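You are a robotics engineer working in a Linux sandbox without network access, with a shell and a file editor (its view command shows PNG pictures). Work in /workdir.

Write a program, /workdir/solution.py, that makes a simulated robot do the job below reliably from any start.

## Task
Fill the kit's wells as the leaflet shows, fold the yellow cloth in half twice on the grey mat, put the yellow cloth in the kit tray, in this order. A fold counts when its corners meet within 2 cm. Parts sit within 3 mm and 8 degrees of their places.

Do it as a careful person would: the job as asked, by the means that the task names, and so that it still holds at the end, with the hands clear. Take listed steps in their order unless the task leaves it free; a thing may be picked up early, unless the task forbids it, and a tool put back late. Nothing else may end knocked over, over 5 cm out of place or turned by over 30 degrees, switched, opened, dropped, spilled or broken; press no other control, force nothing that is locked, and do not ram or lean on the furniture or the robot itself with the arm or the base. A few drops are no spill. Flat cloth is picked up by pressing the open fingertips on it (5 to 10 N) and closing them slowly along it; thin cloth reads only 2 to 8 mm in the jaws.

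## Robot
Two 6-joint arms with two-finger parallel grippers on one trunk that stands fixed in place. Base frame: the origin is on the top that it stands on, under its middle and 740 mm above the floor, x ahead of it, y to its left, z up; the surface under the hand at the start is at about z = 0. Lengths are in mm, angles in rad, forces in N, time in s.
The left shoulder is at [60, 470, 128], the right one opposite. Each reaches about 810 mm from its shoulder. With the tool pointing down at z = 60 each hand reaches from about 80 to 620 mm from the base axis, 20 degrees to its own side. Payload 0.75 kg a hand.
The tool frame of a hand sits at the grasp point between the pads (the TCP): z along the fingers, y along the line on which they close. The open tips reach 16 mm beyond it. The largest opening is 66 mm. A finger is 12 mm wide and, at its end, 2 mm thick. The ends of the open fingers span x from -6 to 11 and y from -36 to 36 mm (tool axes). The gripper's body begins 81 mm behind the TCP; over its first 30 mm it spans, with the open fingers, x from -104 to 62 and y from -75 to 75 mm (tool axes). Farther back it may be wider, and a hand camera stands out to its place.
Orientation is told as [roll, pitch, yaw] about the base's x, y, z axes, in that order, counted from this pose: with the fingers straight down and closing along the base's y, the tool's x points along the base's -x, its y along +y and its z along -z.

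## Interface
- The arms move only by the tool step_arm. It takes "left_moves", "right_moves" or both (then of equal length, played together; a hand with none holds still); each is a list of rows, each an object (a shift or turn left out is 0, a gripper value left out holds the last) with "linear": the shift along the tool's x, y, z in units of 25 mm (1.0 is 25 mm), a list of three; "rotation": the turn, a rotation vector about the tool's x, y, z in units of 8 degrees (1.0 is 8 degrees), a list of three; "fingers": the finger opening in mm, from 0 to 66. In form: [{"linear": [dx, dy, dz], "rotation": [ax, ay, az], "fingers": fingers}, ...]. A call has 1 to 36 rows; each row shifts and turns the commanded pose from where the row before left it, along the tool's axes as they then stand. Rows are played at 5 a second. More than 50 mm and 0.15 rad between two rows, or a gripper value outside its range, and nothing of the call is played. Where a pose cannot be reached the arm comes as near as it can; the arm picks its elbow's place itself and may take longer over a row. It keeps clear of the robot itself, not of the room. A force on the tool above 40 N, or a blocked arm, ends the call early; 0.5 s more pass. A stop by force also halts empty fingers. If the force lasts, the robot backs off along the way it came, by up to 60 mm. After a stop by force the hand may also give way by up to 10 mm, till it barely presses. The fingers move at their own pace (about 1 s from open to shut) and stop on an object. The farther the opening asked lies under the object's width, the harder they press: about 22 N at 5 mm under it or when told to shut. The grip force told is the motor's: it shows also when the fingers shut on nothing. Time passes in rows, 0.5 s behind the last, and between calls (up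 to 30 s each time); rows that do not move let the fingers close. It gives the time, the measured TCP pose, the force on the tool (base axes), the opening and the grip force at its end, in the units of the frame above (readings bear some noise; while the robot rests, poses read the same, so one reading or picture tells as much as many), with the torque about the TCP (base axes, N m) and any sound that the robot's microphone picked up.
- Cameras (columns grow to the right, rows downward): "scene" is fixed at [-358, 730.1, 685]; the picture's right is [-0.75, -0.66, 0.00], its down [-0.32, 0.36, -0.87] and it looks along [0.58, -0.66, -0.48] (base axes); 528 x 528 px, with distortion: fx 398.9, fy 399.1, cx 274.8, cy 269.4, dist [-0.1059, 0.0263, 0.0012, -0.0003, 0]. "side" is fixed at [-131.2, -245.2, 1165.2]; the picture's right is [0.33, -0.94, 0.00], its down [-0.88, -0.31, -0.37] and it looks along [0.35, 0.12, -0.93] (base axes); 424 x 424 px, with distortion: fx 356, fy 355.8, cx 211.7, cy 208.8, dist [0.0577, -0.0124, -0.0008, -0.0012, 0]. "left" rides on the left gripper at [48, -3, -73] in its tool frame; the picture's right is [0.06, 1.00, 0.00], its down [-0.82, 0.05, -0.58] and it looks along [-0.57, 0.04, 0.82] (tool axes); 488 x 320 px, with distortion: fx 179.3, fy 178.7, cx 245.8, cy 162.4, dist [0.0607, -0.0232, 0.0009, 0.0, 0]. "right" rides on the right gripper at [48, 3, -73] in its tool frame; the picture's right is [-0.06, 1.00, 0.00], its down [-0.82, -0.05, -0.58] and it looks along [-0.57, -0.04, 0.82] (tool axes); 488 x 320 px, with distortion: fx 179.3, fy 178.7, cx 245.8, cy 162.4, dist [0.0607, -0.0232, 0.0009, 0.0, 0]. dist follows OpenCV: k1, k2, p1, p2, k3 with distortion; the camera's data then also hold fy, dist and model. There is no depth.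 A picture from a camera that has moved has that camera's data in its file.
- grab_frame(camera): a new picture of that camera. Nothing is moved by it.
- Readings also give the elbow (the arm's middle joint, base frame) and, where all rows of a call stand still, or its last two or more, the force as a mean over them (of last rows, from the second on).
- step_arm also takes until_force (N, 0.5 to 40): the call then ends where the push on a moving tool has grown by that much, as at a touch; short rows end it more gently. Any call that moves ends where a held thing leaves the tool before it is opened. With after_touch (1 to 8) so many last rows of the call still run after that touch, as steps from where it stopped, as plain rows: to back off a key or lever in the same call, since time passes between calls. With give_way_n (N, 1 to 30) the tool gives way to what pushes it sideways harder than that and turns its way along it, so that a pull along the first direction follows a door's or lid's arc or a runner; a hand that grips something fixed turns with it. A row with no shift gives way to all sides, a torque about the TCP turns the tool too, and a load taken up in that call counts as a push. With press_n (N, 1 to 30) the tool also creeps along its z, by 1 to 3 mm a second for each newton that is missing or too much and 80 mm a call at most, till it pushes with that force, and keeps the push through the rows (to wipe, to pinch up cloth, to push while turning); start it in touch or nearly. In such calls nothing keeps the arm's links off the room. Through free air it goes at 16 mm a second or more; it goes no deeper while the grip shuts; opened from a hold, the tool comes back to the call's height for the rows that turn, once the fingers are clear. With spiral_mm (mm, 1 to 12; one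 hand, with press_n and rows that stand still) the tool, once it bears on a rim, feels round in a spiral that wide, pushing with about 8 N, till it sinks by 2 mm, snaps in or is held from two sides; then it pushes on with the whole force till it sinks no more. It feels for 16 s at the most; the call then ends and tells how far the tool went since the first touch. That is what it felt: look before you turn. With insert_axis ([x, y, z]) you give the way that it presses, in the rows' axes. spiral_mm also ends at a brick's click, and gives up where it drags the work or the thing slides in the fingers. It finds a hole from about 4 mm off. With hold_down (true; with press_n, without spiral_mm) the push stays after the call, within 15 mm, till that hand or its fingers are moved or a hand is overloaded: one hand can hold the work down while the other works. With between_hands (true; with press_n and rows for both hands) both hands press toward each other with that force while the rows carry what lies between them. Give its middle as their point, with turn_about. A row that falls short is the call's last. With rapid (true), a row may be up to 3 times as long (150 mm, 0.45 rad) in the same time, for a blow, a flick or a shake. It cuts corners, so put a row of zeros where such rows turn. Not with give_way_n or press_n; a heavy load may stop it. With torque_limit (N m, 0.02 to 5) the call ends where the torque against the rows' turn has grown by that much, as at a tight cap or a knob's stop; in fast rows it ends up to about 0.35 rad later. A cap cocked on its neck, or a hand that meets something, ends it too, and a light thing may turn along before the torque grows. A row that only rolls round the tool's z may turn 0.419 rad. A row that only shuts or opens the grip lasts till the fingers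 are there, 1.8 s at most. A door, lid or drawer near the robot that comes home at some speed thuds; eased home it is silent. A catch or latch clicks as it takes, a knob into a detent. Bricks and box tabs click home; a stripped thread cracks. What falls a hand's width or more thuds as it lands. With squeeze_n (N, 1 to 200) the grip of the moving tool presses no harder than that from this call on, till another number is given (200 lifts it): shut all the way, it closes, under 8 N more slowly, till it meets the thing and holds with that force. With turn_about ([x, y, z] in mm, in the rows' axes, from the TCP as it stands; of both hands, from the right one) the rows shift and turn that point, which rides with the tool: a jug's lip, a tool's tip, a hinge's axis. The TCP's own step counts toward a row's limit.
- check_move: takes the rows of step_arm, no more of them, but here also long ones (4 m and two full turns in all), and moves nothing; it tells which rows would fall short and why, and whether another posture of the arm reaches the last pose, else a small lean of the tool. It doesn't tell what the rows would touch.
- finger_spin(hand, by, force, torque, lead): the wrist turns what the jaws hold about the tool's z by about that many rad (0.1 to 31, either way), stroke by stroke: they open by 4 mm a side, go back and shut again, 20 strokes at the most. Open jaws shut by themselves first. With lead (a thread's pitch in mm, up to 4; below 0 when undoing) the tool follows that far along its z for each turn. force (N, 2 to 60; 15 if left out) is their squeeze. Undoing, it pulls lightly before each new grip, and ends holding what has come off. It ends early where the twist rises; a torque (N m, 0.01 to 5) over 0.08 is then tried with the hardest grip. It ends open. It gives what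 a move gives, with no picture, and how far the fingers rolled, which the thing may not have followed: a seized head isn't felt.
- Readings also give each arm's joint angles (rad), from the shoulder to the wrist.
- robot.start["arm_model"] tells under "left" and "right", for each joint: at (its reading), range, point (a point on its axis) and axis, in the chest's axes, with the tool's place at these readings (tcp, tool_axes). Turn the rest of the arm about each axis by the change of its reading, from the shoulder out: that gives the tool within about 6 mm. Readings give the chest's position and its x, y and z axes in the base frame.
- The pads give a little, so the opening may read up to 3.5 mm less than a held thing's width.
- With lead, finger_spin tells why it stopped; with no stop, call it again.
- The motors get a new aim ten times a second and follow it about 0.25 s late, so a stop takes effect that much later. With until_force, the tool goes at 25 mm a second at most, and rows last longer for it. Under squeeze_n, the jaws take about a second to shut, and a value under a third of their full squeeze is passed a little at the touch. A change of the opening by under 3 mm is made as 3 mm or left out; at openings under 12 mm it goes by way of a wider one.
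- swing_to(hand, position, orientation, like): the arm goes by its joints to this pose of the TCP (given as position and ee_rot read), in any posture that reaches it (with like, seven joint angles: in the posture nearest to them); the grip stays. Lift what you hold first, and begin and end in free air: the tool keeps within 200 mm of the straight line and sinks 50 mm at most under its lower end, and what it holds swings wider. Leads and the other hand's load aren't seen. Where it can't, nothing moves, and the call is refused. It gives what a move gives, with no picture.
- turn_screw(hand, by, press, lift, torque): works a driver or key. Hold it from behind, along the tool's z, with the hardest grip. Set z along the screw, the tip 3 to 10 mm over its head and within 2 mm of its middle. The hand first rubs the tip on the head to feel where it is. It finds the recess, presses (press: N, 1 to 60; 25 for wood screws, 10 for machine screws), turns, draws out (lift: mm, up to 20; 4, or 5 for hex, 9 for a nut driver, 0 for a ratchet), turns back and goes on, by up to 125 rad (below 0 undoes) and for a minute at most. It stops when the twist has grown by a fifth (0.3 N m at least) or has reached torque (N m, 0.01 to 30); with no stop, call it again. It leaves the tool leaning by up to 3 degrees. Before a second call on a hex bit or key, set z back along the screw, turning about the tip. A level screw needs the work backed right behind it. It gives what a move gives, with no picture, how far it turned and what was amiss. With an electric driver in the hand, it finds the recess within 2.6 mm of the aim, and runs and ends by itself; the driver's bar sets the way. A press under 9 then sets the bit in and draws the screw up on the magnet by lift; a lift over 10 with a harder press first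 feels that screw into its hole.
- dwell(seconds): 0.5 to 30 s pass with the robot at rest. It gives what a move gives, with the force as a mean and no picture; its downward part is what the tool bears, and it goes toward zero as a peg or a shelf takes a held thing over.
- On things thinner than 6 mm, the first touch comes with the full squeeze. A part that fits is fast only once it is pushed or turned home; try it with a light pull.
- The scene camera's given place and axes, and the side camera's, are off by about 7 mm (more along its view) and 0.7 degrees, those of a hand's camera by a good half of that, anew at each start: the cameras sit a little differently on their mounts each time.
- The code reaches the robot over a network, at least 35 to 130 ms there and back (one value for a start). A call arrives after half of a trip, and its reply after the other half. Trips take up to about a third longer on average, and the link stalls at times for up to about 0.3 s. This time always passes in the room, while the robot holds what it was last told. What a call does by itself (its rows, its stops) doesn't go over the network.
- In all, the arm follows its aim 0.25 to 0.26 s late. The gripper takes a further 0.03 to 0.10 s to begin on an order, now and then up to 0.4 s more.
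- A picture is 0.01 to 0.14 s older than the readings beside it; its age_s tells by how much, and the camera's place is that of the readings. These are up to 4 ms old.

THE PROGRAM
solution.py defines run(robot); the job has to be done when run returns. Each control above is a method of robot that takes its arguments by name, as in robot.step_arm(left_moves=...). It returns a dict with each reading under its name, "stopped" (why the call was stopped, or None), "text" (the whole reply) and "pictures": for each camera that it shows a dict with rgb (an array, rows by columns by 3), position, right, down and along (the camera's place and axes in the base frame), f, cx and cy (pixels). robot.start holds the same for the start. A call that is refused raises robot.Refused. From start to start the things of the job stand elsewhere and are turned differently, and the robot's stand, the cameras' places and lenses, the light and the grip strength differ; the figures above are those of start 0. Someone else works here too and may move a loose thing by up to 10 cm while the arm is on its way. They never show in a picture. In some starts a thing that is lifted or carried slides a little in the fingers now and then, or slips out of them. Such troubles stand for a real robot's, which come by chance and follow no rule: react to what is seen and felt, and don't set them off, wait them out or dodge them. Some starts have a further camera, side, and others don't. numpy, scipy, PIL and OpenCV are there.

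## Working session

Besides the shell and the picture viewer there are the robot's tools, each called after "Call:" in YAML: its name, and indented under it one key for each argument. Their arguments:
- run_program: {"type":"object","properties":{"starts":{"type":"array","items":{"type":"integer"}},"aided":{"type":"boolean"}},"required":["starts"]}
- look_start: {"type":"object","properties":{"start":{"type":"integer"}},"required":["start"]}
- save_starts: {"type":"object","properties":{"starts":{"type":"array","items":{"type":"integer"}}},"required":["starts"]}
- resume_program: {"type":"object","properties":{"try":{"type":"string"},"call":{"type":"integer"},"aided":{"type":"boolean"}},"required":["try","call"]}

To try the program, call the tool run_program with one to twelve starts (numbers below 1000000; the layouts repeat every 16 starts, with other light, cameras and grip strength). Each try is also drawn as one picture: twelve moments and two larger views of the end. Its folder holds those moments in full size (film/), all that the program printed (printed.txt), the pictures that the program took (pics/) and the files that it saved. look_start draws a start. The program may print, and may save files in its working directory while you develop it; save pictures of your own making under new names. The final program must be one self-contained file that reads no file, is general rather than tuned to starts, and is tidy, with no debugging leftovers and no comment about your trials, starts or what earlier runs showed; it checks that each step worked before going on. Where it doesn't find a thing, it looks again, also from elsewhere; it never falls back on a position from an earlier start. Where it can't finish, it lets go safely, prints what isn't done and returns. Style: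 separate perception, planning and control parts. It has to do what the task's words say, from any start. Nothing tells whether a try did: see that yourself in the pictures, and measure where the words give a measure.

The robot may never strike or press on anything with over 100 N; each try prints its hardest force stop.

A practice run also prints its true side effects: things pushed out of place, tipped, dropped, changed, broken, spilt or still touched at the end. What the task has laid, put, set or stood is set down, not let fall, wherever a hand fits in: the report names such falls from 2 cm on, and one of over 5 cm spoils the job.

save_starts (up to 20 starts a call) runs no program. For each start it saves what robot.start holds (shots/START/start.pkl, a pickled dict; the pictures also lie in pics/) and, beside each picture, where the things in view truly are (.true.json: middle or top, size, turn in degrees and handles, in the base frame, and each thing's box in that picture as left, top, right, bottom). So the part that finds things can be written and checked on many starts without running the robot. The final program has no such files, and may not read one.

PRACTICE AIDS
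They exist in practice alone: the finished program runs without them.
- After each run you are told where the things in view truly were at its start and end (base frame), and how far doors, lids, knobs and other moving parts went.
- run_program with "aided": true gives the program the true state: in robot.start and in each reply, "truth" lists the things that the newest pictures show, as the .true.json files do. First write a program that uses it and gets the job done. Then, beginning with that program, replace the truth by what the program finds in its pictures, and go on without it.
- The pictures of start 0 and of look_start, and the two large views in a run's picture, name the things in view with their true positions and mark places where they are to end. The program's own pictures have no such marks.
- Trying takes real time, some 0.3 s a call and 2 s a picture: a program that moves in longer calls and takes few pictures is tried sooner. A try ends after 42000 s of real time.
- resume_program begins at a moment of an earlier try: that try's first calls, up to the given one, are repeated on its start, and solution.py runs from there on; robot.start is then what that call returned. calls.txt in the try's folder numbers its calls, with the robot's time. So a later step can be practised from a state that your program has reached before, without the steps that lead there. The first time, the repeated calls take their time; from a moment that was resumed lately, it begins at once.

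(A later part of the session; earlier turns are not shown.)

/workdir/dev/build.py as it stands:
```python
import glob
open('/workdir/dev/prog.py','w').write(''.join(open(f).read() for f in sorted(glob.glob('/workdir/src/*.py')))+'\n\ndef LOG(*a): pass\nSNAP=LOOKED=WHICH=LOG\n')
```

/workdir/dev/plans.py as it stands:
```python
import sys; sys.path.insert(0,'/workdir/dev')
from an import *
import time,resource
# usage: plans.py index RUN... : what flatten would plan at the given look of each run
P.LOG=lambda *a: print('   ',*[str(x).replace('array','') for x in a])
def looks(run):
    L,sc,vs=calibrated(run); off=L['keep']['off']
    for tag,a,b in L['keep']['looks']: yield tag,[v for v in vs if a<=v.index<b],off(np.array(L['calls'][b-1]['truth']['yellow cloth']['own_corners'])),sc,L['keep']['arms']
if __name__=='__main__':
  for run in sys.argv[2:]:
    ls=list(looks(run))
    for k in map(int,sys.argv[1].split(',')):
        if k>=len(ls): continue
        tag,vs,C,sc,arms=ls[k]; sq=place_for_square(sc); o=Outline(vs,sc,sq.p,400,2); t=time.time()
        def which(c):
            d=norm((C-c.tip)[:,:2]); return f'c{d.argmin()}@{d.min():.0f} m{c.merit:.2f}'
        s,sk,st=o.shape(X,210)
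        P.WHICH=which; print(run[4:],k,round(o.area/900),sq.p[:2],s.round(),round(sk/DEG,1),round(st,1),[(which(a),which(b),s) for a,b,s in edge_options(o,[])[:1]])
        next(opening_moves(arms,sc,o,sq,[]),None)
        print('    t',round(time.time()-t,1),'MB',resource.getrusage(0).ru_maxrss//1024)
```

```bash
cd /workdir; python3 dev/build.py; python3 dev/plans.py 1,2,3,4 024_start46 024_start48 024_start50 024_start51 024_start52 024_start54 024_start55 2>&1 | grep -v '^    t [0-4]\.' | sed 's/np.True_/T/; s/np.False_/F/; s/  */ /g' | cut -c1-150
```

```text
start46 1 77 [240. 165.] [296. 298. 301. 183.] 24.1 9.9 [('c2@2 m0.85', 'c3@4 m0.74', T)]
 SLIDE left [418.7 53.9 0. ] [-93.7 -35.9 0. ] c2@2 m0.85
start46 2 60 [240. 165.] [192. 283. 264. 194.] 14.4 21.5 [('c2@6 m0.47', 'c3@26 m0.83', F)]
 SPREAD -1 False -34 ('right', 'left') [(([299.6, 14.2]), 'c2@6 m0.47'), (([342. , 290.6]), 'c3@26 m0.83')]
start46 3 41 [240. 165.] [104. 279. 160. 300.] 19.0 17.7 [('c1@3 m0.81', 'c0@5 m0.83', T)]
 SPREAD 1 True -46 ('right', 'left') [(([255.8, -18.1]), 'c1@3 m0.81'), (([287.4, 257.9]), 'c0@5 m0.83')]
start46 4 84 [240. 165.] [279. 288. 243. 296.] 1.9 6.1 [('c1@32 m0.25', 'c0@39 m0.83', T)]
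 SPREAD 1 True -54 ('right', 'left') [(([340.3, 24.2]), 'c1@32 m0.25'), (([334.5, 306.1]), 'c0@39 m0.83')]
start48 1 75 [245. 165.] [295. 309. 319. 159.] 28.0 9.1 [('c2@2 m0.79', 'c3@2 m0.72', T)]
 SLIDE left [407.8 80.9 0. ] [-77.8 -62.9 0. ] c2@2 m0.79
start48 2 84 [245. 165.] [309. 295. 223. 294.] 20.9 18.5 [('c2@4 m0.81', 'c3@3 m0.79', T)]
 SPREAD 1 True -40 ('right', 'left') [(([349.8, 12. ]), 'c2@4 m0.81'), (([327.5, 300.1]), 'c3@3 m0.79')]
start48 3 87 [245. 165.] [262. 294. 273. 294.] 1.0 7.6 [('c2@28 m0.84', 'c3@23 m0.46', T)]
 SPREAD 1 True -44 ('right', 'left') [(([342.5, 20.9]), 'c2@28 m0.84'), (([350.8, 314.5]), 'c3@23 m0.46')]
start48 4 27 [245. 165.] [287. 83. 270. 66.] 6.4 45.0 [('c2@61 m0.64', 'c0@43 m0.39', F)]
 DRAG left [328.5 62.8 0. ] [400. 325. 0.] c3@14 m0.36
start50 1 52 [220. 165.] [202. 256. 257. 137.] 14.7 25.4 [('c2@76 m0.39', 'c3@11 m0.29', F)]
 SPREAD -1 False -51 ('left', 'right') [(([370.5, 356.4]), 'c3@11 m0.29'), (([201. , 89.1]), 'c1@2 m0.70')]
start50 2 67 [220. 165.] [192. 289. 241. 285.] 9.0 18.3 [('c1@3 m0.75', 'c0@31 m0.33', T)]
 SPREAD 1 True -48 ('right', 'left') [(([241.9, 12.7]), 'c1@3 m0.75'), (([341.8, 270.8]), 'c0@31 m0.33')]
start50 3 69 [220. 165.] [212. 299. 226. 275.] 6.9 19.0 [('c1@3 m0.83', 'c0@32 m0.35', T)]
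 SPREAD 1 True -48 ('right', 'left') [(([242. , 12.4]), 'c1@3 m0.83'), (([341.6, 273.9]), 'c0@32 m0.35')]
start50 4 51 [220. 165.] [239. 212. 198. 229.] 14.6 25.2 [('c0@11 m0.70', 'c3@39 m0.71', F)]
 SPREAD -1 False -72 ('right', 'left') [(([94.3, 73.1]), 'c1@5 m0.32'), (([343.6, 36. ]), 'c0@11 m0.70')]
start51 1 65 [250. 165.] [267. 284. 308. 140.] 14.7 19.3 [('c2@4 m0.90', 'c3@48 m0.23', T)]
 SLIDE left [431.7 68.5 0. ] [-96.7 -50.5 0. ] c2@4 m0.90
start51 2 74 [250. 165.] [256. 252. 302. 238.] 3.3 12.8 [('c1@41 m0.90', 'c2@5 m0.53', T)]
 not clear between
 SPREAD -1 True -74 ('left', 'right') [(([357.4, 267. ]), 'c3@24 m0.34'), (([ 89.3, 145.5]), 'c0@3 m0.93')]
 t 6.6 MB 446
start51 3 64 [250. 165.] [239. 297. 185. 267.] 17.5 15.8 [('c2@3 m0.67', 'c3@23 m0.38', T)]
 SPREAD 1 True -46 ('right', 'left') [(([363. , 22.6]), 'c2@3 m0.67'), (([288.6, 297.6]), 'c3@23 m0.38')]
start51 4 62 [250. 165.] [201. 262. 197. 302.] 9.3 10.2 [('c3@29 m0.60', 'c2@28 m0.54', T)]
 SPREAD -1 True -37 ('left', 'right') [(([134.5, 288.3]), 'c3@29 m0.60'), (([143.4, -3. ]), 'c2@28 m0.54')]
start52 1 73 [230. 165.] [294. 281. 300. 170.] 22.6 12.2 [('c2@3 m0.72', 'c3@1 m0.81', T)]
 SLIDE left [416.8 105.9 0. ] [-101.8 -87.9 0. ] c2@3 m0.72
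start52 2 87 [230. 165.] [304. 293. 235. 286.] 18.4 25.3 [('c2@5 m0.75', 'c3@4 m0.82', T)]
 SPREAD 1 True -44 ('right', 'left') [(([334. , -1.5]), 'c2@5 m0.75'), (([296.7, 282.7]), 'c3@4 m0.82')]
start52 3 88 [230. 165.] [258. 291. 286. 295.] 1.0 7.3 [('c2@27 m0.76', 'c3@19 m0.43', T)]
 SPREAD 1 True -48 ('right', 'left') [(([323.6, 39.7]), 'c2@27 m0.76'), (([363.6, 331.6]), 'c3@19 m0.43')]
start52 4 88 [230. 165.] [258. 291. 286. 294.] 0.9 8.0 [('c2@27 m0.73', 'c3@19 m0.44', T)]
 SPREAD 1 True -48 ('right', 'left') [(([323.8, 40. ]), 'c2@27 m0.73'), (([363.4, 330.8]), 'c3@19 m0.44')]
start54 1 55 [250. 165.] [345. 130. 271. 175.] 30.0 60.4 [('c3@42 m0.20', 'c0@5 m0.44', F)]
 SPREAD -1 False -36 ('right', 'left') [(([309.2, 33.8]), 'c1@111 m0.19'), (([438.9, 287.6]), 'c3@42 m0.20')]
start54 2 32 [250. 165.] [300. 132. 237. 73.] 18.9 43.1 [('c3@3 m0.21', 'c1@73 m0.24', F)]
 DRAG left [193.7 82.9 0. ] [ 95. 355. 0.] c2@79 m0.02
start54 3 39 [250. 165.] [170. 268. 93. 290.] 15.8 34.1 [('c1@4 m0.88', 'c3@55 m0.20', F)]
 DRAG left [314. 75.1 0. ] [405. -25. 0.] c1@4 m0.88
start54 4 47 [250. 165.] [197. 384. 115. 241.] 34.4 17.3 [('c1@3 m0.50', 'c0@68 m0.00', F)]
 SPREAD -1 False -37 ('left', 'right') [(([405.5, 279.8]), 'c3@9 m0.28'), (([269.1, 30.9]), 'c2@104 m0.26')]
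start55 1 62 [250. 165.] [271. 326. 316. 100.] 25.5 19.9 [('c1@42 m0.16', 'c2@3 m0.77', T)]
 SLIDE left [407. 50.4 0. ] [-122.3 -68.1 0. ] c2@3 m0.77
start55 2 82 [250. 165.] [299. 296. 273. 238.] 18.7 14.7 [('c2@5 m0.77', 'c3@24 m0.38', T)]
 SLIDE left [415.8 25.6 0. ] [-77.7 -25.2 0. ] c2@5 m0.77
start55 3 57 [250. 165.] [155. 246. 238. 300.] 15.4 28.6 [('c1@5 m0.69', 'c2@3 m0.90', F)]
 SPREAD -1 False -34 ('right', 'left') [(([266.8, 2.6]), 'c1@5 m0.69'), (([340.7, 233.9]), 'c2@3 m0.90')]
start55 4 54 [250. 165.] [171. 285. 176. 294.] 4.2 17.7 [('c0@5 m0.76', 'c3@9 m0.53', T)]
 SPREAD 1 True -42 ('right', 'left') [(([289.8, -35.1]), 'c0@5 m0.76'), (([341.5, 244.7]), 'c3@9 m0.53')]
```

```bash
cd /workdir; ls; ls src dev exps runs | head -200; wc -l src/*.py
```

```text
dev
exps
old
pics
runs
shots
solution.py
src
start0
dev:
__pycache__
an.py
ana.py
bench.py
build.py
calall.py
calls.py
cl.py
e2.py
ed.py
errfit.py
fingerfit.py
fr.py
harness.py
lib.py
logs.sh
moved.py
offs.py
opts.py
orth.py
outl.py
pinches.py
plans.py
proffit.py
prog.py
ridge.py
show.py
snaps.py
stiff.py
trayba.py
trayfit.py
zoom.py

exps:
019_bench.py
021.py
024.py

runs:
003_start1
004_start1
004_start2
004_start3
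004_start5
004_start6
004_start9
005_start1
005_start2
005_start3
006_start11
006_start6
007_start13
007_start2
007_start6
007_start8
007_start9
008_start2
009_start13
009_start2
009_start6
009_start8
010_start0
010_start1
010_start3
010_start4
010_start6
010_start8
011_start0
011_start10
011_start12
011_start3
011_start4
011_start5
011_start7
011_start9
012_start0
012_start1
012_start10
012_start11
012_start2
012_start3
012_start4
012_start5
012_start6
012_start7
012_start8
012_start9
013_start16
013_start17
013_start18
013_start19
013_start20
013_start21
013_start22
013_start23
013_start24
014_start20
015_start20
016_start20
017_start20
018_start32
018_start33
018_start34
018_start35
018_start36
018_start37
018_start38
018_start39
018_start40
018_start41
018_start42
018_start43
019_start32
019_start33
019_start34
019_start35
019_start36
019_start37
019_start38
019_start39
019_start40
019_start41
019_start42
019_start43
020_start20
021_start20
022_start20
023_start20
024_start44
024_start45
024_start46
024_start47
024_start48
024_start49
024_start50
024_start51
024_start52
024_start53
024_start54
024_start55

src:
10_geometry.py
20_parts.py
30_views.py
35_scene.py
40_find_parts.py
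45_find_cloth.py
50_paths.py
55_cloth_plans.py
60_control.py
80_job.py
82_kit.py
84_cloth.py
   246 src/10_geometry.py
    55 src/20_parts.py
   221 src/30_views.py
   173 src/35_scene.py
   119 src/40_find_parts.py
   137 src/45_find_cloth.py
   225 src/50_paths.py
   339 src/55_cloth_plans.py
   246 src/60_control.py
    36 src/80_job.py
   125 src/82_kit.py
   180 src/84_cloth.py
  2102 total
```

```bash
cd /workdir; cat exps/024.py; cat dev/cl.py; cat dev/harness.py; cat dev/build.py
```

```text
import sys; sys.path.insert(0,'/workdir/dev')
from cl import *
def body(r):
    k=START%12
    d,scene,views=parts_first(r)
    c=Cloth(d,scene,views); look=c.look
    def capped(*a,**kw):
        look(*a,**kw)
        if r.time>680 and r.stage=='open': raise TimeUp
    c.look=capped
    P_.release=k%3; P_.way1=1-2*((k//3)%2); P_.press2=8+5*(k%2); r.say('release',P_.release,'way1',P_.way1,'press2',P_.press2,'square',c.square.p)
    STOW=[(16,1,44,9),(16,0,44,9),(10,1,36,5),(30,0,44,12)]
    try:
        c.look(c.outline.centre,130)
        for trial in range(4):
            r.stage='open'
            if not c.flatten(): continue
            r.say('FLAT'); r.stage='fold1'
            if not c.fold(True): continue
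            r.say('RESULT1',ints(apart(r)[:2]))
            if apart(r)[1]>40: continue
            r.stage='fold2'; P_.hands2=1 if (k//4+trial)%3==2 else 2
            if P_.hands2==2 and not plan_fold(c.arms,scene,c.outline,False): P_.hands2=1
            if not c.fold(False): continue
            worst=stack(r,f'RESULT2 hands {P_.hands2}')
            for j in range(2):
                if worst>45: break
                last=j==1 and r.time>520
                v=(k+j*(1+k//4)+trial)%4; P_.stow_inset,P_.stow_keep,P_.stow_gap,P_.stow_press=STOW[v]; r.stage=f'stow{v}'
                sw=plan_stow(c.arms,scene,c.outline,None if last else placed(205,75,np.pi/2))
                if not c.lay(sw,r.stage,1.5,P_.stow_keep,P_.stow_press): r.say('no stow',bool(sw)); break
                c.look(scene.tray([-40,0,0]),50,'right') if last else c.look(np.array([200,30,0]),90)
                worst=stack(r,f'RESULT3 v{v} tray {last}')
                if last: return
            if r.time>620: return
    except TimeUp: r.say('time up')
run=harnessed(body)
"""cloth experiment helpers"""
import os,re,pickle
from harness import *
from prog import *
START=int(re.search(r'start(\d+)',os.getcwd()).group(1)) if 'start' in os.getcwd() else 0
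def ints(a): return np.round(a).astype(int).tolist()
def truth(r,d,tag=None):
    d.look('scene'); C=r.off(r.corners()); t=r.truth['yellow cloth']
    if tag: r.say(tag,ints(C),'sides',ints(norm(C-np.roll(C,1,0))),t['lies_open'],t['top_z'])
    return C
def hooks(r,d):
    r.keep.update(looks=[],snaps=[]); r.stage='heap'
    def which(c):
        dist=norm((r.off(r.corners())-c.tip)[:,:2]); return f'c{dist.argmin()}@{dist.min():.0f} m{c.merit:.2f}'
    def looked(c,n):
        idx=[i for i,x in enumerate(r.calls) if x['name']=='grab_frame'][-n]; C=r.off(r.corners()); t=r.truth['yellow cloth']; s,sk,st=c.outline.shape(X,210)
        r.keep['looks'].append((r.stage,idx,len(r.calls))); D=norm(C[:,None]-C)[np.triu_indices(4,1)]
        r.say('LOOK',r.stage,n,ints(C),ints(np.sort(D)),t['lies_open'],t['top_z'],'| seen',round(c.outline.area/900),ints(s),round(sk/DEG),round(st),'MB',__import__('resource').getrusage(0).ru_maxrss//1024)
    def snap(tag,frame=None,names=('left','right')):
        n0=len(r.calls)-2*(not names); [d.look(n) for n in names]; r.keep['snaps'].append((tag,n0,len(r.calls)))
        if frame: r.say(tag,ints(frame.inverse()(r.off(r.corners()))),[ints(frame.inverse()(h.pose(TIP))) for h in d.hands.values()],[h.gap for h in d.hands.values()])
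    P.WHICH,P.LOOKED,P.SNAP=which,looked,snap
def parts_first(r):
    d=Driver(r); scene,views,miss=survey(d)
    tc=r.truth['kit tray']['centre']; r.off=scene.tray*placed(tc[0],tc[1],0).inverse()
    r.keep.update(arms=d.arms,scene=scene,off=r.off); say=P.LOG; P.LOG=lambda *a: r.say(*a) if a[0] in('again','SHORT') else None
    for part in PARTS: scene.parts[part]=search_part(views,part,scene) or Pose(r.off(at_height(r.truth[part.name]['centre'],0)))
    d.move({'left':PARKS['left']})
    k=Kit(d,scene)
    try:
        for part in PARTS: k.fill(part)
    except Unfinished as e: r.say('PARTS FAILED',e); d.grip({'right':66}); k.load=np.zeros((0,3)); k.move(k.hand.goal.shifted(120*Z))
    k.travel(PARKS['right'],66); P.LOG=say; hooks(r,d)
    return d,scene,views
def resumed(r,run):
    L=pickle.load(open(f'/workdir/runs/{run}/log.pkl','rb')); k=L['keep']
    class R: start=L['calls'][0]['reply']
    d=Driver(R()); d.robot=r
    for n,h in d.hands.items(): h.arm=d.arms[n]=k['arms'][n]
    d.take(r.dwell(seconds=.5))
    for n in d.hands: d.synchronise(n)
    r.off=k['off']; r.keep.update(arms=d.arms,scene=k['scene'],off=r.off); r.calls[0]=L['calls'][0]; hooks(r,d)
    return d,k['scene'],[d.look('left')]
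def apart(r):
    C=r.corners(); return np.sort(norm(C[:,None]-C)[np.triu_indices(4,1)])
class TimeUp(BaseException): pass
def stack(r,tag,frame=None):
    C=r.off(r.corners()); C=C[np.argsort(C[:,2])]; r.say(tag,ints(apart(r)),ints((C-C.mean(0)*[1,1,0])),'flat',round(max(norm((C[:,None]-C)[...,:2]).ravel())))
    return apart(r)[-1]
import sys,pickle,time,traceback,shutil
sys.path.insert(0,'/workdir/dev')
import numpy as np
import prog as P
np.set_printoptions(precision=1,suppress=True,linewidth=200)
class Proxy:
    """records every call; keeps the truth; say() writes to log.txt"""
    def __init__(s,robot):
        s._r=robot; s.start=robot.start; s.Refused=robot.Refused; s.calls=[]; s.truth={}; s.t0=time.time(); s.time=0; s.f=open('log.txt','w'); s.keep={}; s.n=0
        s._note('start',{},robot.start); shutil.copy('/workdir/dev/prog.py','prog_used.py')
    def _note(s,name,kw,r):
        for t in r.get('truth',[]) or []:
            if 'centre' in t and not(t['name']=='leaflet' and t['centre'][1]>500): s.truth[t['name']]=t
        s.time=r.get('time',s.time); s.last=r
        s.calls.append(dict(name=name,kw=kw,reply=dict(r),truth=dict(s.truth),time=s.time))
    def __getattr__(s,name):
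        if name.startswith('_'): raise AttributeError(name)
        def call(**kw):
            r=getattr(s._r,name)(**kw); s.n+=1; s._note(name,kw,r)
            if r.get('stopped') and 'until_force' not in kw: s.say('STOP',r['stopped'][:150])
            return r
        return call
    def say(s,*a): print(f'[{s.n} {s.time:.0f}s]',*a,file=s.f,flush=True)
    def corners(s): return np.array(s.truth['yellow cloth']['own_corners'])
    def save(s): pickle.dump(dict(calls=s.calls,keep=s.keep),open('log.pkl','wb')); s.say('real',round(time.time()-s.t0))
def harnessed(body):
    def run(robot):
        r=Proxy(robot); P.LOG=r.say; P.ROBOT=r
        try: body(r)
        except BaseException: r.say(traceback.format_exc()); print(traceback.format_exc().splitlines()[-1][:80])
        finally: r.save()
    return run
import glob
open('/workdir/dev/prog.py','w').write(''.join(open(f).read() for f in sorted(glob.glob('/workdir/src/*.py')))+'\n\ndef LOG(*a): pass\nSNAP=LOOKED=WHICH=LOG\n')
```

```bash
cd /workdir; cat src/55_cloth_plans.py
```

```text
# ======================================================================================
# Planning: sweeps with the cloth
# ======================================================================================

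# How a hand may lean: about the line on which its fingers close, and toward the inner finger.
PINCH_LEANS = grid([0, -7, 7, -14, 14, -21, 21, -28, 28], [0]) * DEG
FREE_LEANS = np.r_[grid([0, -7, 7, -14, 14, -21, 21, -28, 28, -38, 38, -50, 50], [0]), grid([0, -14, 14, -28, 28, -42, 42], [-18, 18]),
                   grid([0, -20, 20, -38, 38], [-38, 38])] * DEG
HOVER = 90.0
RELEASE_GAP, DRAW_OFF = 14.0, 24.0
IMPOSSIBLE = -500


class P_:
    gap, fold_gap, stow_gap = 40, 44, 44
    height = 6
    inset1, inset2, offset1, offset2, height1, height2, lean1, lean2 = 20, 18, 2.5, 3, 7, 9, 0, 0
    hands2, press2 = 2, 9
    stow_inset, stow_keep, stow_press, stow_height = 16, 1, 7, 10
    rounds = 12


@dataclass
class Stop:
    """A place that the fingertips pass and the way from them in which the inner finger lies.

    The hand may turn from that way by play, and should lean toward the inner finger by lean.
    """
    point: np.ndarray
    inner: np.ndarray
    play: float = 0.0
    lean: float = 0.0


@dataclass
class Sweep:
    """The tool poses of one hand from its pinch to its release; side is that of the inner finger along the tool's y."""
    poses: list
    surfaces: list
    side: int
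    gap: float
    merit: float


def rate(room, ease=1.0):
    """What it costs to have this little room round an arm, and this little ease in its joints."""
    return room - 16 + 30 * np.minimum(ease - 0.3, 0) - 1e3 * ((room < 2) | (ease < 0.04))


class Choices:
    """All ways in which a hand can stand at each of its stops, and how good they are by room and reach."""

    def __init__(self, arm, scene, stops, gap, side):
        self.side, self.gap, self.stages = side, gap, []
        for stop in stops:
            body = hand_points(gap if stop is stops[0] else 8)
            if stop is stops[-1] and self.stages:
                body = np.r_[body, hand_points(RELEASE_GAP)[::2] - side * DRAW_OFF * Y]
            stances = np.array([(*lean, turn) for lean in (FREE_LEANS if self.stages else PINCH_LEANS) for turn in {0, -stop.play, stop.play}])
            yaw = bearing(side * stop.inner) - np.pi / 2
            poses = [tool_pose(stop.point, yaw + turn, pitch, -side * toward) * Pose(-TIP) for pitch, toward, turn in stances]
            poses = [pose.shifted(max(0.1 - pose(hand_points(8))[:, 2].min(), 0) * Z) for pose in poses]
            joints = np.array([arm.joints(pose) for pose in poses])
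            ease = np.array([arm.margin(q) for q in joints])
            kept = np.flatnonzero(ease >= min(0.04, ease.max()))
            poses, surfaces = [poses[index] for index in kept], np.float32([arm.surfaces(q, body) for q in joints[kept]])
            merit = rate(self.room(scene, surfaces), ease[kept]) - 5 * norm((stances[kept] - [0, stop.lean, 0]) * [1, 1.5, 3])
            if not self.stages:
                above = [arm.joints(pose.shifted(HOVER * Z)) for pose in poses]
                merit += rate(self.room(scene, np.array([arm.surfaces(q, body) for q in above])), np.array([arm.margin(q) for q in above])) / 2
                merit -= 20 * stances[kept, 0] ** 2
            good = np.argsort(-merit)[:40]
            self.stages.append(([poses[index] for index in good], joints[kept][good], surfaces[good], merit[good], stances[kept, 0][good]))

    @staticmethod
    def room(scene, surfaces):
        return room_for(scene, np.maximum(surfaces[:, 0], [-np.inf, -np.inf, 0]))

    def best(self, stiffness, others=None):
        """The best sweep, if twisting the cloth costs stiffness and the other arm has these surfaces at the stops."""
        totals, trails, last = np.zeros(1), [[]], None
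        for index, (_, joints, surfaces, merit, pitches) in enumerate(self.stages):
            if others is not None:
                merit = merit + rate(room_beside(others[index], surfaces))
            table = totals[:, None] + merit
            if last is not None:
                steps = abs(last[0][:, None] - joints)[..., 3:].max(-1)
                table = table - 6 * steps - 1e3 * (steps > 2.6) - stiffness * abs(last[1][:, None] - pitches)
            totals, trails, last = table.max(0), [trails[before] + [choice] for choice, before in enumerate(table.argmax(0))], (joints, pitches)
        chosen = list(zip(self.stages, trails[totals.argmax()]))
        return Sweep([stage[0][choice] for stage, choice in chosen], [stage[2][choice] for stage, choice in chosen],
                     self.side, self.gap, totals.max())


def merit_of(sweeps):
    return sum(sweep.merit for sweep in sweeps.values())


def best_sweeps(arms, scene, stops, gap, stiffness):
    """The best way to take one hand, or both together, through their stops, leaning as room and reach need."""
    choices = {name: [Choices(arms[name], scene, own, gap, side) for side in (1, -1)] for name, own in stops.items()}

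    def best(name, others=None):
        return max((choice.best(stiffness, others) for choice in choices[name]), key=lambda sweep: sweep.merit)

    alone = {name: best(name) for name in stops}
    if len(stops) == 1 or merit_of(alone) < IMPOSSIBLE:
        return alone
    plans = []
    for first, second in itertools.permutations(stops):
        plan = {first: best(first, [[stop.point + np.outer(np.arange(0, 240, 20), Z)] * 2 for stop in stops[second]])}
        for name, other in ((second, first), (first, second), (second, first)):
            plan[name] = best(name, plan[other].surfaces)
        plans.append(plan)
    return max(plans, key=merit_of)


def is_clear_between(arms, scene, sweeps):
    """Whether there is room and reach on the legs from stop to stop too."""
    paths = joint_paths(arms, {name: sweep.poses for name, sweep in sweeps.items()}, 200)
    surfaces = {name: np.array([arms[name].surfaces(q, hand_points(8)) for q in path]) for name, path in paths.items()}
    if len(sweeps) == 2 and min(room_beside(*pair) for pair in zip(*surfaces.values())) <= 0:
        return False
    return all(Choices.room(scene, surfaces[name]).min() > 0 and min(map(arms[name].margin, path)) > -0.1 for name, path in paths.items())


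def plan_sweeps(arms, scene, stops, gap, stiffness=0.0):
    """The sweeps through the stops; None if there is no room or reach for them."""
    for part in ({name: own[:1] for name, own in stops.items()}, stops):
        sweeps = best_sweeps(arms, scene, part, gap, stiffness)
        if merit_of(sweeps) < IMPOSSIBLE:
            return None
    if not is_clear_between(arms, scene, sweeps):
        LOG("not clear between")
        return None
    return sweeps


# ======================================================================================
# Planning: spreading the cloth
# ======================================================================================

def turning(start, end, share):
    return heading(bearing(start) + share * wrap(bearing(end) - bearing(start)))


def place_for_square(scene):
    """Where on the mat the cloth can be spread, with room for the hands beyond its far edge."""
    border = np.r_[outline(np.array([CLOTH_SIDE / 2, CLOTH_SIDE / 2, 5]) / 0.85, 30).clip(-CLOTH_SIDE / 2, CLOTH_SIDE / 2),
                   grid([CLOTH_SIDE / 2 + 6], np.linspace(-170, 170, 12), [5])]
    squares = [placed(*place) for place in grid(np.arange(170, 251, 5), np.arange(165, 206, 5), np.array([0, -4, -8]) * DEG)]
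    return max(squares, key=lambda square: room_for(scene, square(border), most=18) - 0.1 * norm(square.p - [250, 165, 0]) + 20 * square.yaw)


def drag_stops(pinch, goal):
    """Stops that draw the cloth over the table by one corner, and come back a little so that the corner is laid out."""
    back = unit(pinch.point - goal)
    inner = heading(bearing(back) + np.clip(wrap(bearing(pinch.inner) - bearing(back)), -30 * DEG, 30 * DEG))
    return [pinch, Stop(pinch.point - 15 * back + 35 * Z, pinch.inner), Stop((pinch.point + goal) / 2 + 35 * Z, inner, 15 * DEG),
            Stop(goal - 10 * back + 35 * Z, inner), Stop(goal + 25 * back + P_.height * Z, inner)]


def drag_options(outline, scene, square):
    """Corners and goals to draw them to, those first that open the cloth most and bring its far side within reach."""
    goals = square(grid([-155, -90, -20, 50, 105, 130, 155], [-190, -140, 130, 160, 190], [0]))
    options = []
    for corner, goal in itertools.product(outline.corners(), goals[(abs(scene.mat.inverse()(goals)) < MAT_HALF + [-70, -20, 1]).all(1)]):
        way, length = unit(goal - corner.tip), norm(goal - corner.tip)
        trail = np.linspace(corner.tip, goal, 12)[:, None] + np.linspace(70, 15, 12)[:, None, None] * np.array([[-1], [0], [1]]) * np.cross(Z, way)
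        if length > 60 and room_for(scene, trail.reshape(-1, 3) + 15 * Z) > 0:
            drawn_out = min(((goal - outline.points) @ way).max(), 400) / 400
            farthest = square.inverse()(goal + CLOTH_SIDE * heading(bearing(way) + np.array([-142, 142]) * DEG))[:, 0].max()
            options.append((corner.merit + 0.6 * way @ unit(corner.tip - outline.centre) - 0.4 * way @ corner.inward + 2 * drawn_out
                            + 0.8 * way @ square.R[:, 0] - abs(farthest - 100) / 150, corner, goal))
    return [option[1:] for option in sorted(options, key=lambda option: -option[0])]


def edge_options(outline, creased):
    """Pairs of corners to lift the cloth by, anticlockwise, those first that are likeliest to be the ends of one of its edges.

    Each comes with whether that is sure, which it isn't near the creased places.
    """
    corners, options = outline.corners(), []
    merits = {corner: corner.merit * all(norm((corner.tip - place)[:2]) > 70 for place in creased) for corner in corners}
    for first, second in itertools.permutations(corners, 2):
        edge, way = outline.edge(first, second), unit(second.tip - first.tip)
        if len(edge) <= len(outline.points) / 2 and 225 < norm(second.tip - first.tip) < 345:
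            passed = max([c.merit for c in corners if 0 < (c.place - first.place) % len(outline.points) < len(edge) + 30], default=0)
            bow = abs(np.cross(edge - first.tip, way)[:, 2]).max()
            straight, whole = np.exp(-(bow / 30) ** 2), np.exp(-((norm(np.diff(edge, axis=0)).sum() - CLOTH_SIDE) / 30) ** 2)
            sure = min(merits[first], merits[second]) > 0.15 and bow < 24 and whole > 0.5
            options.append((merits[first] + merits[second] + straight + whole - 0.5 * passed + sure * (3 + way[1]), first, second, sure))
    return [option[1:] for option in sorted(options, key=lambda option: -option[0])]


def spread_stops(pinches, square, way):
    """Stops that lift the cloth till it hangs from both hands, and lay it out along the square's x (way 1) or against it (-1).

    The held edge ends tucked in.  Against x there is room only for the part that touches down first.
    """
    ends = np.array([pinches[name].point for name in ("right", "left")])
    across, half, stops = unit(ends[1] - ends[0]), norm(ends[1] - ends[0]) / 2, {}
    inner = np.sign(pinches["left"].inner @ np.cross(across, Z)) * square.R[:, 0]
    path = ([(-175, 300), (-160, 240), (-10, 105), (63, 25), (103, P_.height)] if way > 0 else
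            [(125, 300), (118, 238), (75, 222), (-35, 105), (-95, 14)])
    for name, side in (("right", -1), ("left", 1)):
        pinch, shift = pinches[name], -10 * (way < 0)
        halfway = (ends.mean(0) + square([path[0][0], shift, 0])) / 2 + side * (half - 3) * turning(across, square.R[:, 1], 0.5)
        stops[name] = [pinch, Stop(pinch.point - side * 3 * across + 70 * Z, pinch.inner, 20 * DEG),
                       Stop(halfway + 220 * Z, turning(pinch.inner, inner, 0.5), 20 * DEG)]
        stops[name] += [Stop(square([x, side * half + shift, z]), inner) for x, z in path]
    return stops


def plan_spread(arms, scene, outline, square, first, second, sure):
    """The sweeps that spread the cloth by a pair of corners, and whether it should then lie flat; None if there are none."""
    inner = np.cross(Z, unit(second.tip - first.tip))
    points = [outline.foothold(corner.tip, inner, P_.gap) for corner in (first, second)]
    if any(point is None for point in points) or norm(points[0] - points[1]) < 190:
        return None
    for way, names in ((1 if sure else -1, ("right", "left")), (-1, ("left", "right"))):
        pinches = {name: Stop(point, inner) for name, point in zip(names, points)}
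        sweeps = unit(pinches["left"].point - pinches["right"].point) @ square.R[:, 1] > -0.2 and plan_sweeps(
            arms, scene, spread_stops(pinches, square, way), P_.gap)
        if sweeps:
            LOG("SPREAD", way, sure, round(merit_of(sweeps)), names, [(c.tip[:2], WHICH(c)) for c in (first, second)])
            return "spread" if way > 0 else "shake", sweeps
    return None


def plan_slide(arms, scene, outline, square, first, second):
    """The sweep with which a fingertip draws one end of an edge toward where both hands can lift that edge; None if there is none."""
    tips = np.array([first.tip, second.tip])
    goals = min(square([[(85, -147, 0), (85, 147, 0)], [(-125, 137, 0), (-125, -157, 0)]]), key=lambda goals: norm(goals - tips).sum())
    inner, chord = np.cross(Z, unit(tips[1] - tips[0])), norm(tips[1] - tips[0])
    for end in np.argsort(-norm(goals - tips) * np.where(goals[:, 1] < square.p[1], 3, 1)):
        tip, other = tips[end], tips[1 - end]
        shift = other + max(chord, norm(goals[end] - other)) * unit(goals[end] - other) - tip
        point = tip + 64 * inner + 30 * unit(other - tip)
        if norm(shift) > 20 and outline.at(outline.mask, point):
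            shift *= min(140 / norm(shift), 1)
            for name, yaw in itertools.product(arms, (0, np.pi / 2)):
                sweeps = plan_sweeps(arms, scene, {name: [Stop(place, heading(yaw)) for place in (point, point + shift)]}, 0, 20)
                if sweeps:
                    LOG("SLIDE", name, tip, shift, WHICH((first, second)[end]))
                    return "slide", sweeps
    return None


def opening_moves(arms, scene, outline, square, creased):
    """Ways to open the cloth further, the best first: each as its kind and its sweeps."""
    edges = edge_options(outline, creased)[:5] if outline.area > 0.4 * CLOTH_SIDE ** 2 else []
    for sure in (True, False):
        pairs = [edge[:2] for edge in edges if edge[2] == sure]
        yield from filter(None, (plan_spread(arms, scene, outline, square, *pair, sure) for pair in pairs))
        yield from filter(None, (plan_slide(arms, scene, outline, square, *pair) for pair in pairs if sure))
    for corner, goal in drag_options(outline, scene, square)[:60]:
        point = outline.foothold(corner.tip, corner.inward, P_.gap)
        for name in arms if point is not None else ():
            sweeps = plan_sweeps(arms, scene, {name: drag_stops(Stop(point, corner.inward, 15 * DEG), goal)}, P_.gap)
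            if sweeps:
                LOG("DRAG", name, corner.tip, goal, WHICH(corner))
                yield "drag", sweeps


# ======================================================================================
# Planning: folding the cloth
# ======================================================================================

def laying_stops(line, spots, hang, laid, height, lean=0.0, by_way_of=()):
    """Stops that pinch the cloth at spots along a frame's y, lift it till it hangs, and lay it down behind another frame."""
    stops = {}
    for name, y in spots.items():
        slack = y - np.sign(y)
        stops[name] = [Stop(line(y * Y), -line.R[:, 0]), Stop(line([0, slack, hang + 20]), -line.R[:, 0])]
        stops[name] += [Stop(point, -laid.R[:, 0]) for point in by_way_of]
        stops[name] += [Stop(laid([x, slack, z]), -laid.R[:, 0], 0, share * lean)
                        for x, z, share in ((-hang - 40, hang + 20, 0), (-hang - 20, hang - 12, 0), (-70, 42, 0.6), (0, height, 1))]
    return stops


def line_across(start, end):
    """A frame midway between two points with its y toward the second, and half their distance."""
    return placed(*(start + end)[:2] / 2, bearing(np.cross(end - start, Z))), norm(end - start) / 2


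def plan_fold(arms, scene, outline, first):
    """The sweeps that pinch the cloth along its middle, so that its halves hang together, and lay it down so; None if there are none.

    The first middle is measured from the near edge, as the far one lies tucked in.
    """
    tips = outline.quad(X if first else Y)
    starts, sides = tips[[0, 3]], tips[[1, 2]] - tips[[0, 3]]
    if first:
        line, half = line_across(*starts + (148 - P_.offset1) * unit(sides))
        spots = {"right": P_.inset1 - half, "left": half - P_.inset1}
        places = [placed(x, y, 0) for x in (265, 250, 235) for y in (80, 95)]
    else:
        line, half = line_across(*starts + sides / 2 - P_.offset2 * unit(sides))
        spots = {"right": half - P_.inset2, "left": P_.inset2 - half} if P_.hands2 == 2 else {"right": 0}
        places = [placed(x, y, np.pi / 2) for x in (205, 190, 220) for y in (85, 100)]
    for laid in places:
        stops = laying_stops(line, spots, (CLOTH_SIDE - P_.fold_gap) / 2, laid, *((P_.height1, P_.lean1) if first else (P_.height2, P_.lean2)))
        sweeps = plan_sweeps(arms, scene, stops, P_.fold_gap, 20)
        if sweeps:
            LOG("FOLD", laid.p, round(merit_of(sweeps)), {n: np.round(s.poses[0].R[:, 2] * 100) for n, s in sweeps.items()})
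            return sweeps
    return None


def plan_stow(arms, scene, outline, laid=None):
    """The sweep that lifts the folded cloth by its thick edge and lays it in the tray's bay."""
    edge, _ = line_across(*outline.quad(Y)[1:3])
    over = () if laid else scene.tray([[40, 225, 245], [0, 110, 245], [-32, -70, 200]])
    laid = laid or scene.tray * placed(-32, 62, np.pi / 2).shifted(TRAY_FLOOR * Z)
    stops = laying_stops(edge * Pose(-P_.stow_inset * X), {"right": 0}, 122, laid, P_.stow_height, 0, over)
    return plan_sweeps(arms, scene, stops, P_.stow_gap, 20)


def cloth_lookouts(arm, spot, spread):
    """Tool poses from which a hand's camera sees the table round a spot, strip by strip, from as nearly above as it can."""
    toward = np.sign(arm.shoulder[1])
    poses = []
    for x, y in np.array([(-0.45, 0.95), (0.45, 0.3), (-0.45, -0.3), (0.45, -0.95)]) * [spread, toward * spread]:
        target = at_height(spot, 0) + [x, y, 0]
        options = (gaze(arm, target + [0, toward * 70, height] + back * unit((arm.shoulder - target) * [1, 1, 0]), target, -toward * 90 * DEG)
                   for back in (0, 40, -40, 80, -80, 120, 170, 230, 300) for height in (330, 290))
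        poses += itertools.islice((pose for pose in options if arm.margin(arm.joints(pose)) > 0.06), 1)
    return poses


def gaze(arm, eye, spot, yaw):
    """A tool pose with the camera at eye that has a spot in the part of its picture that the fingers leave free."""
    level = tool_pose([0, 0, 0], yaw).R
    sight, wanted = level @ unit([-0.25, 0, 1]), unit(spot - eye)
    R = rotation(unit(np.cross(sight, wanted)) * np.arccos(sight @ wanted)) @ level
    return Pose(eye - R @ arm.mount.p, R)
```

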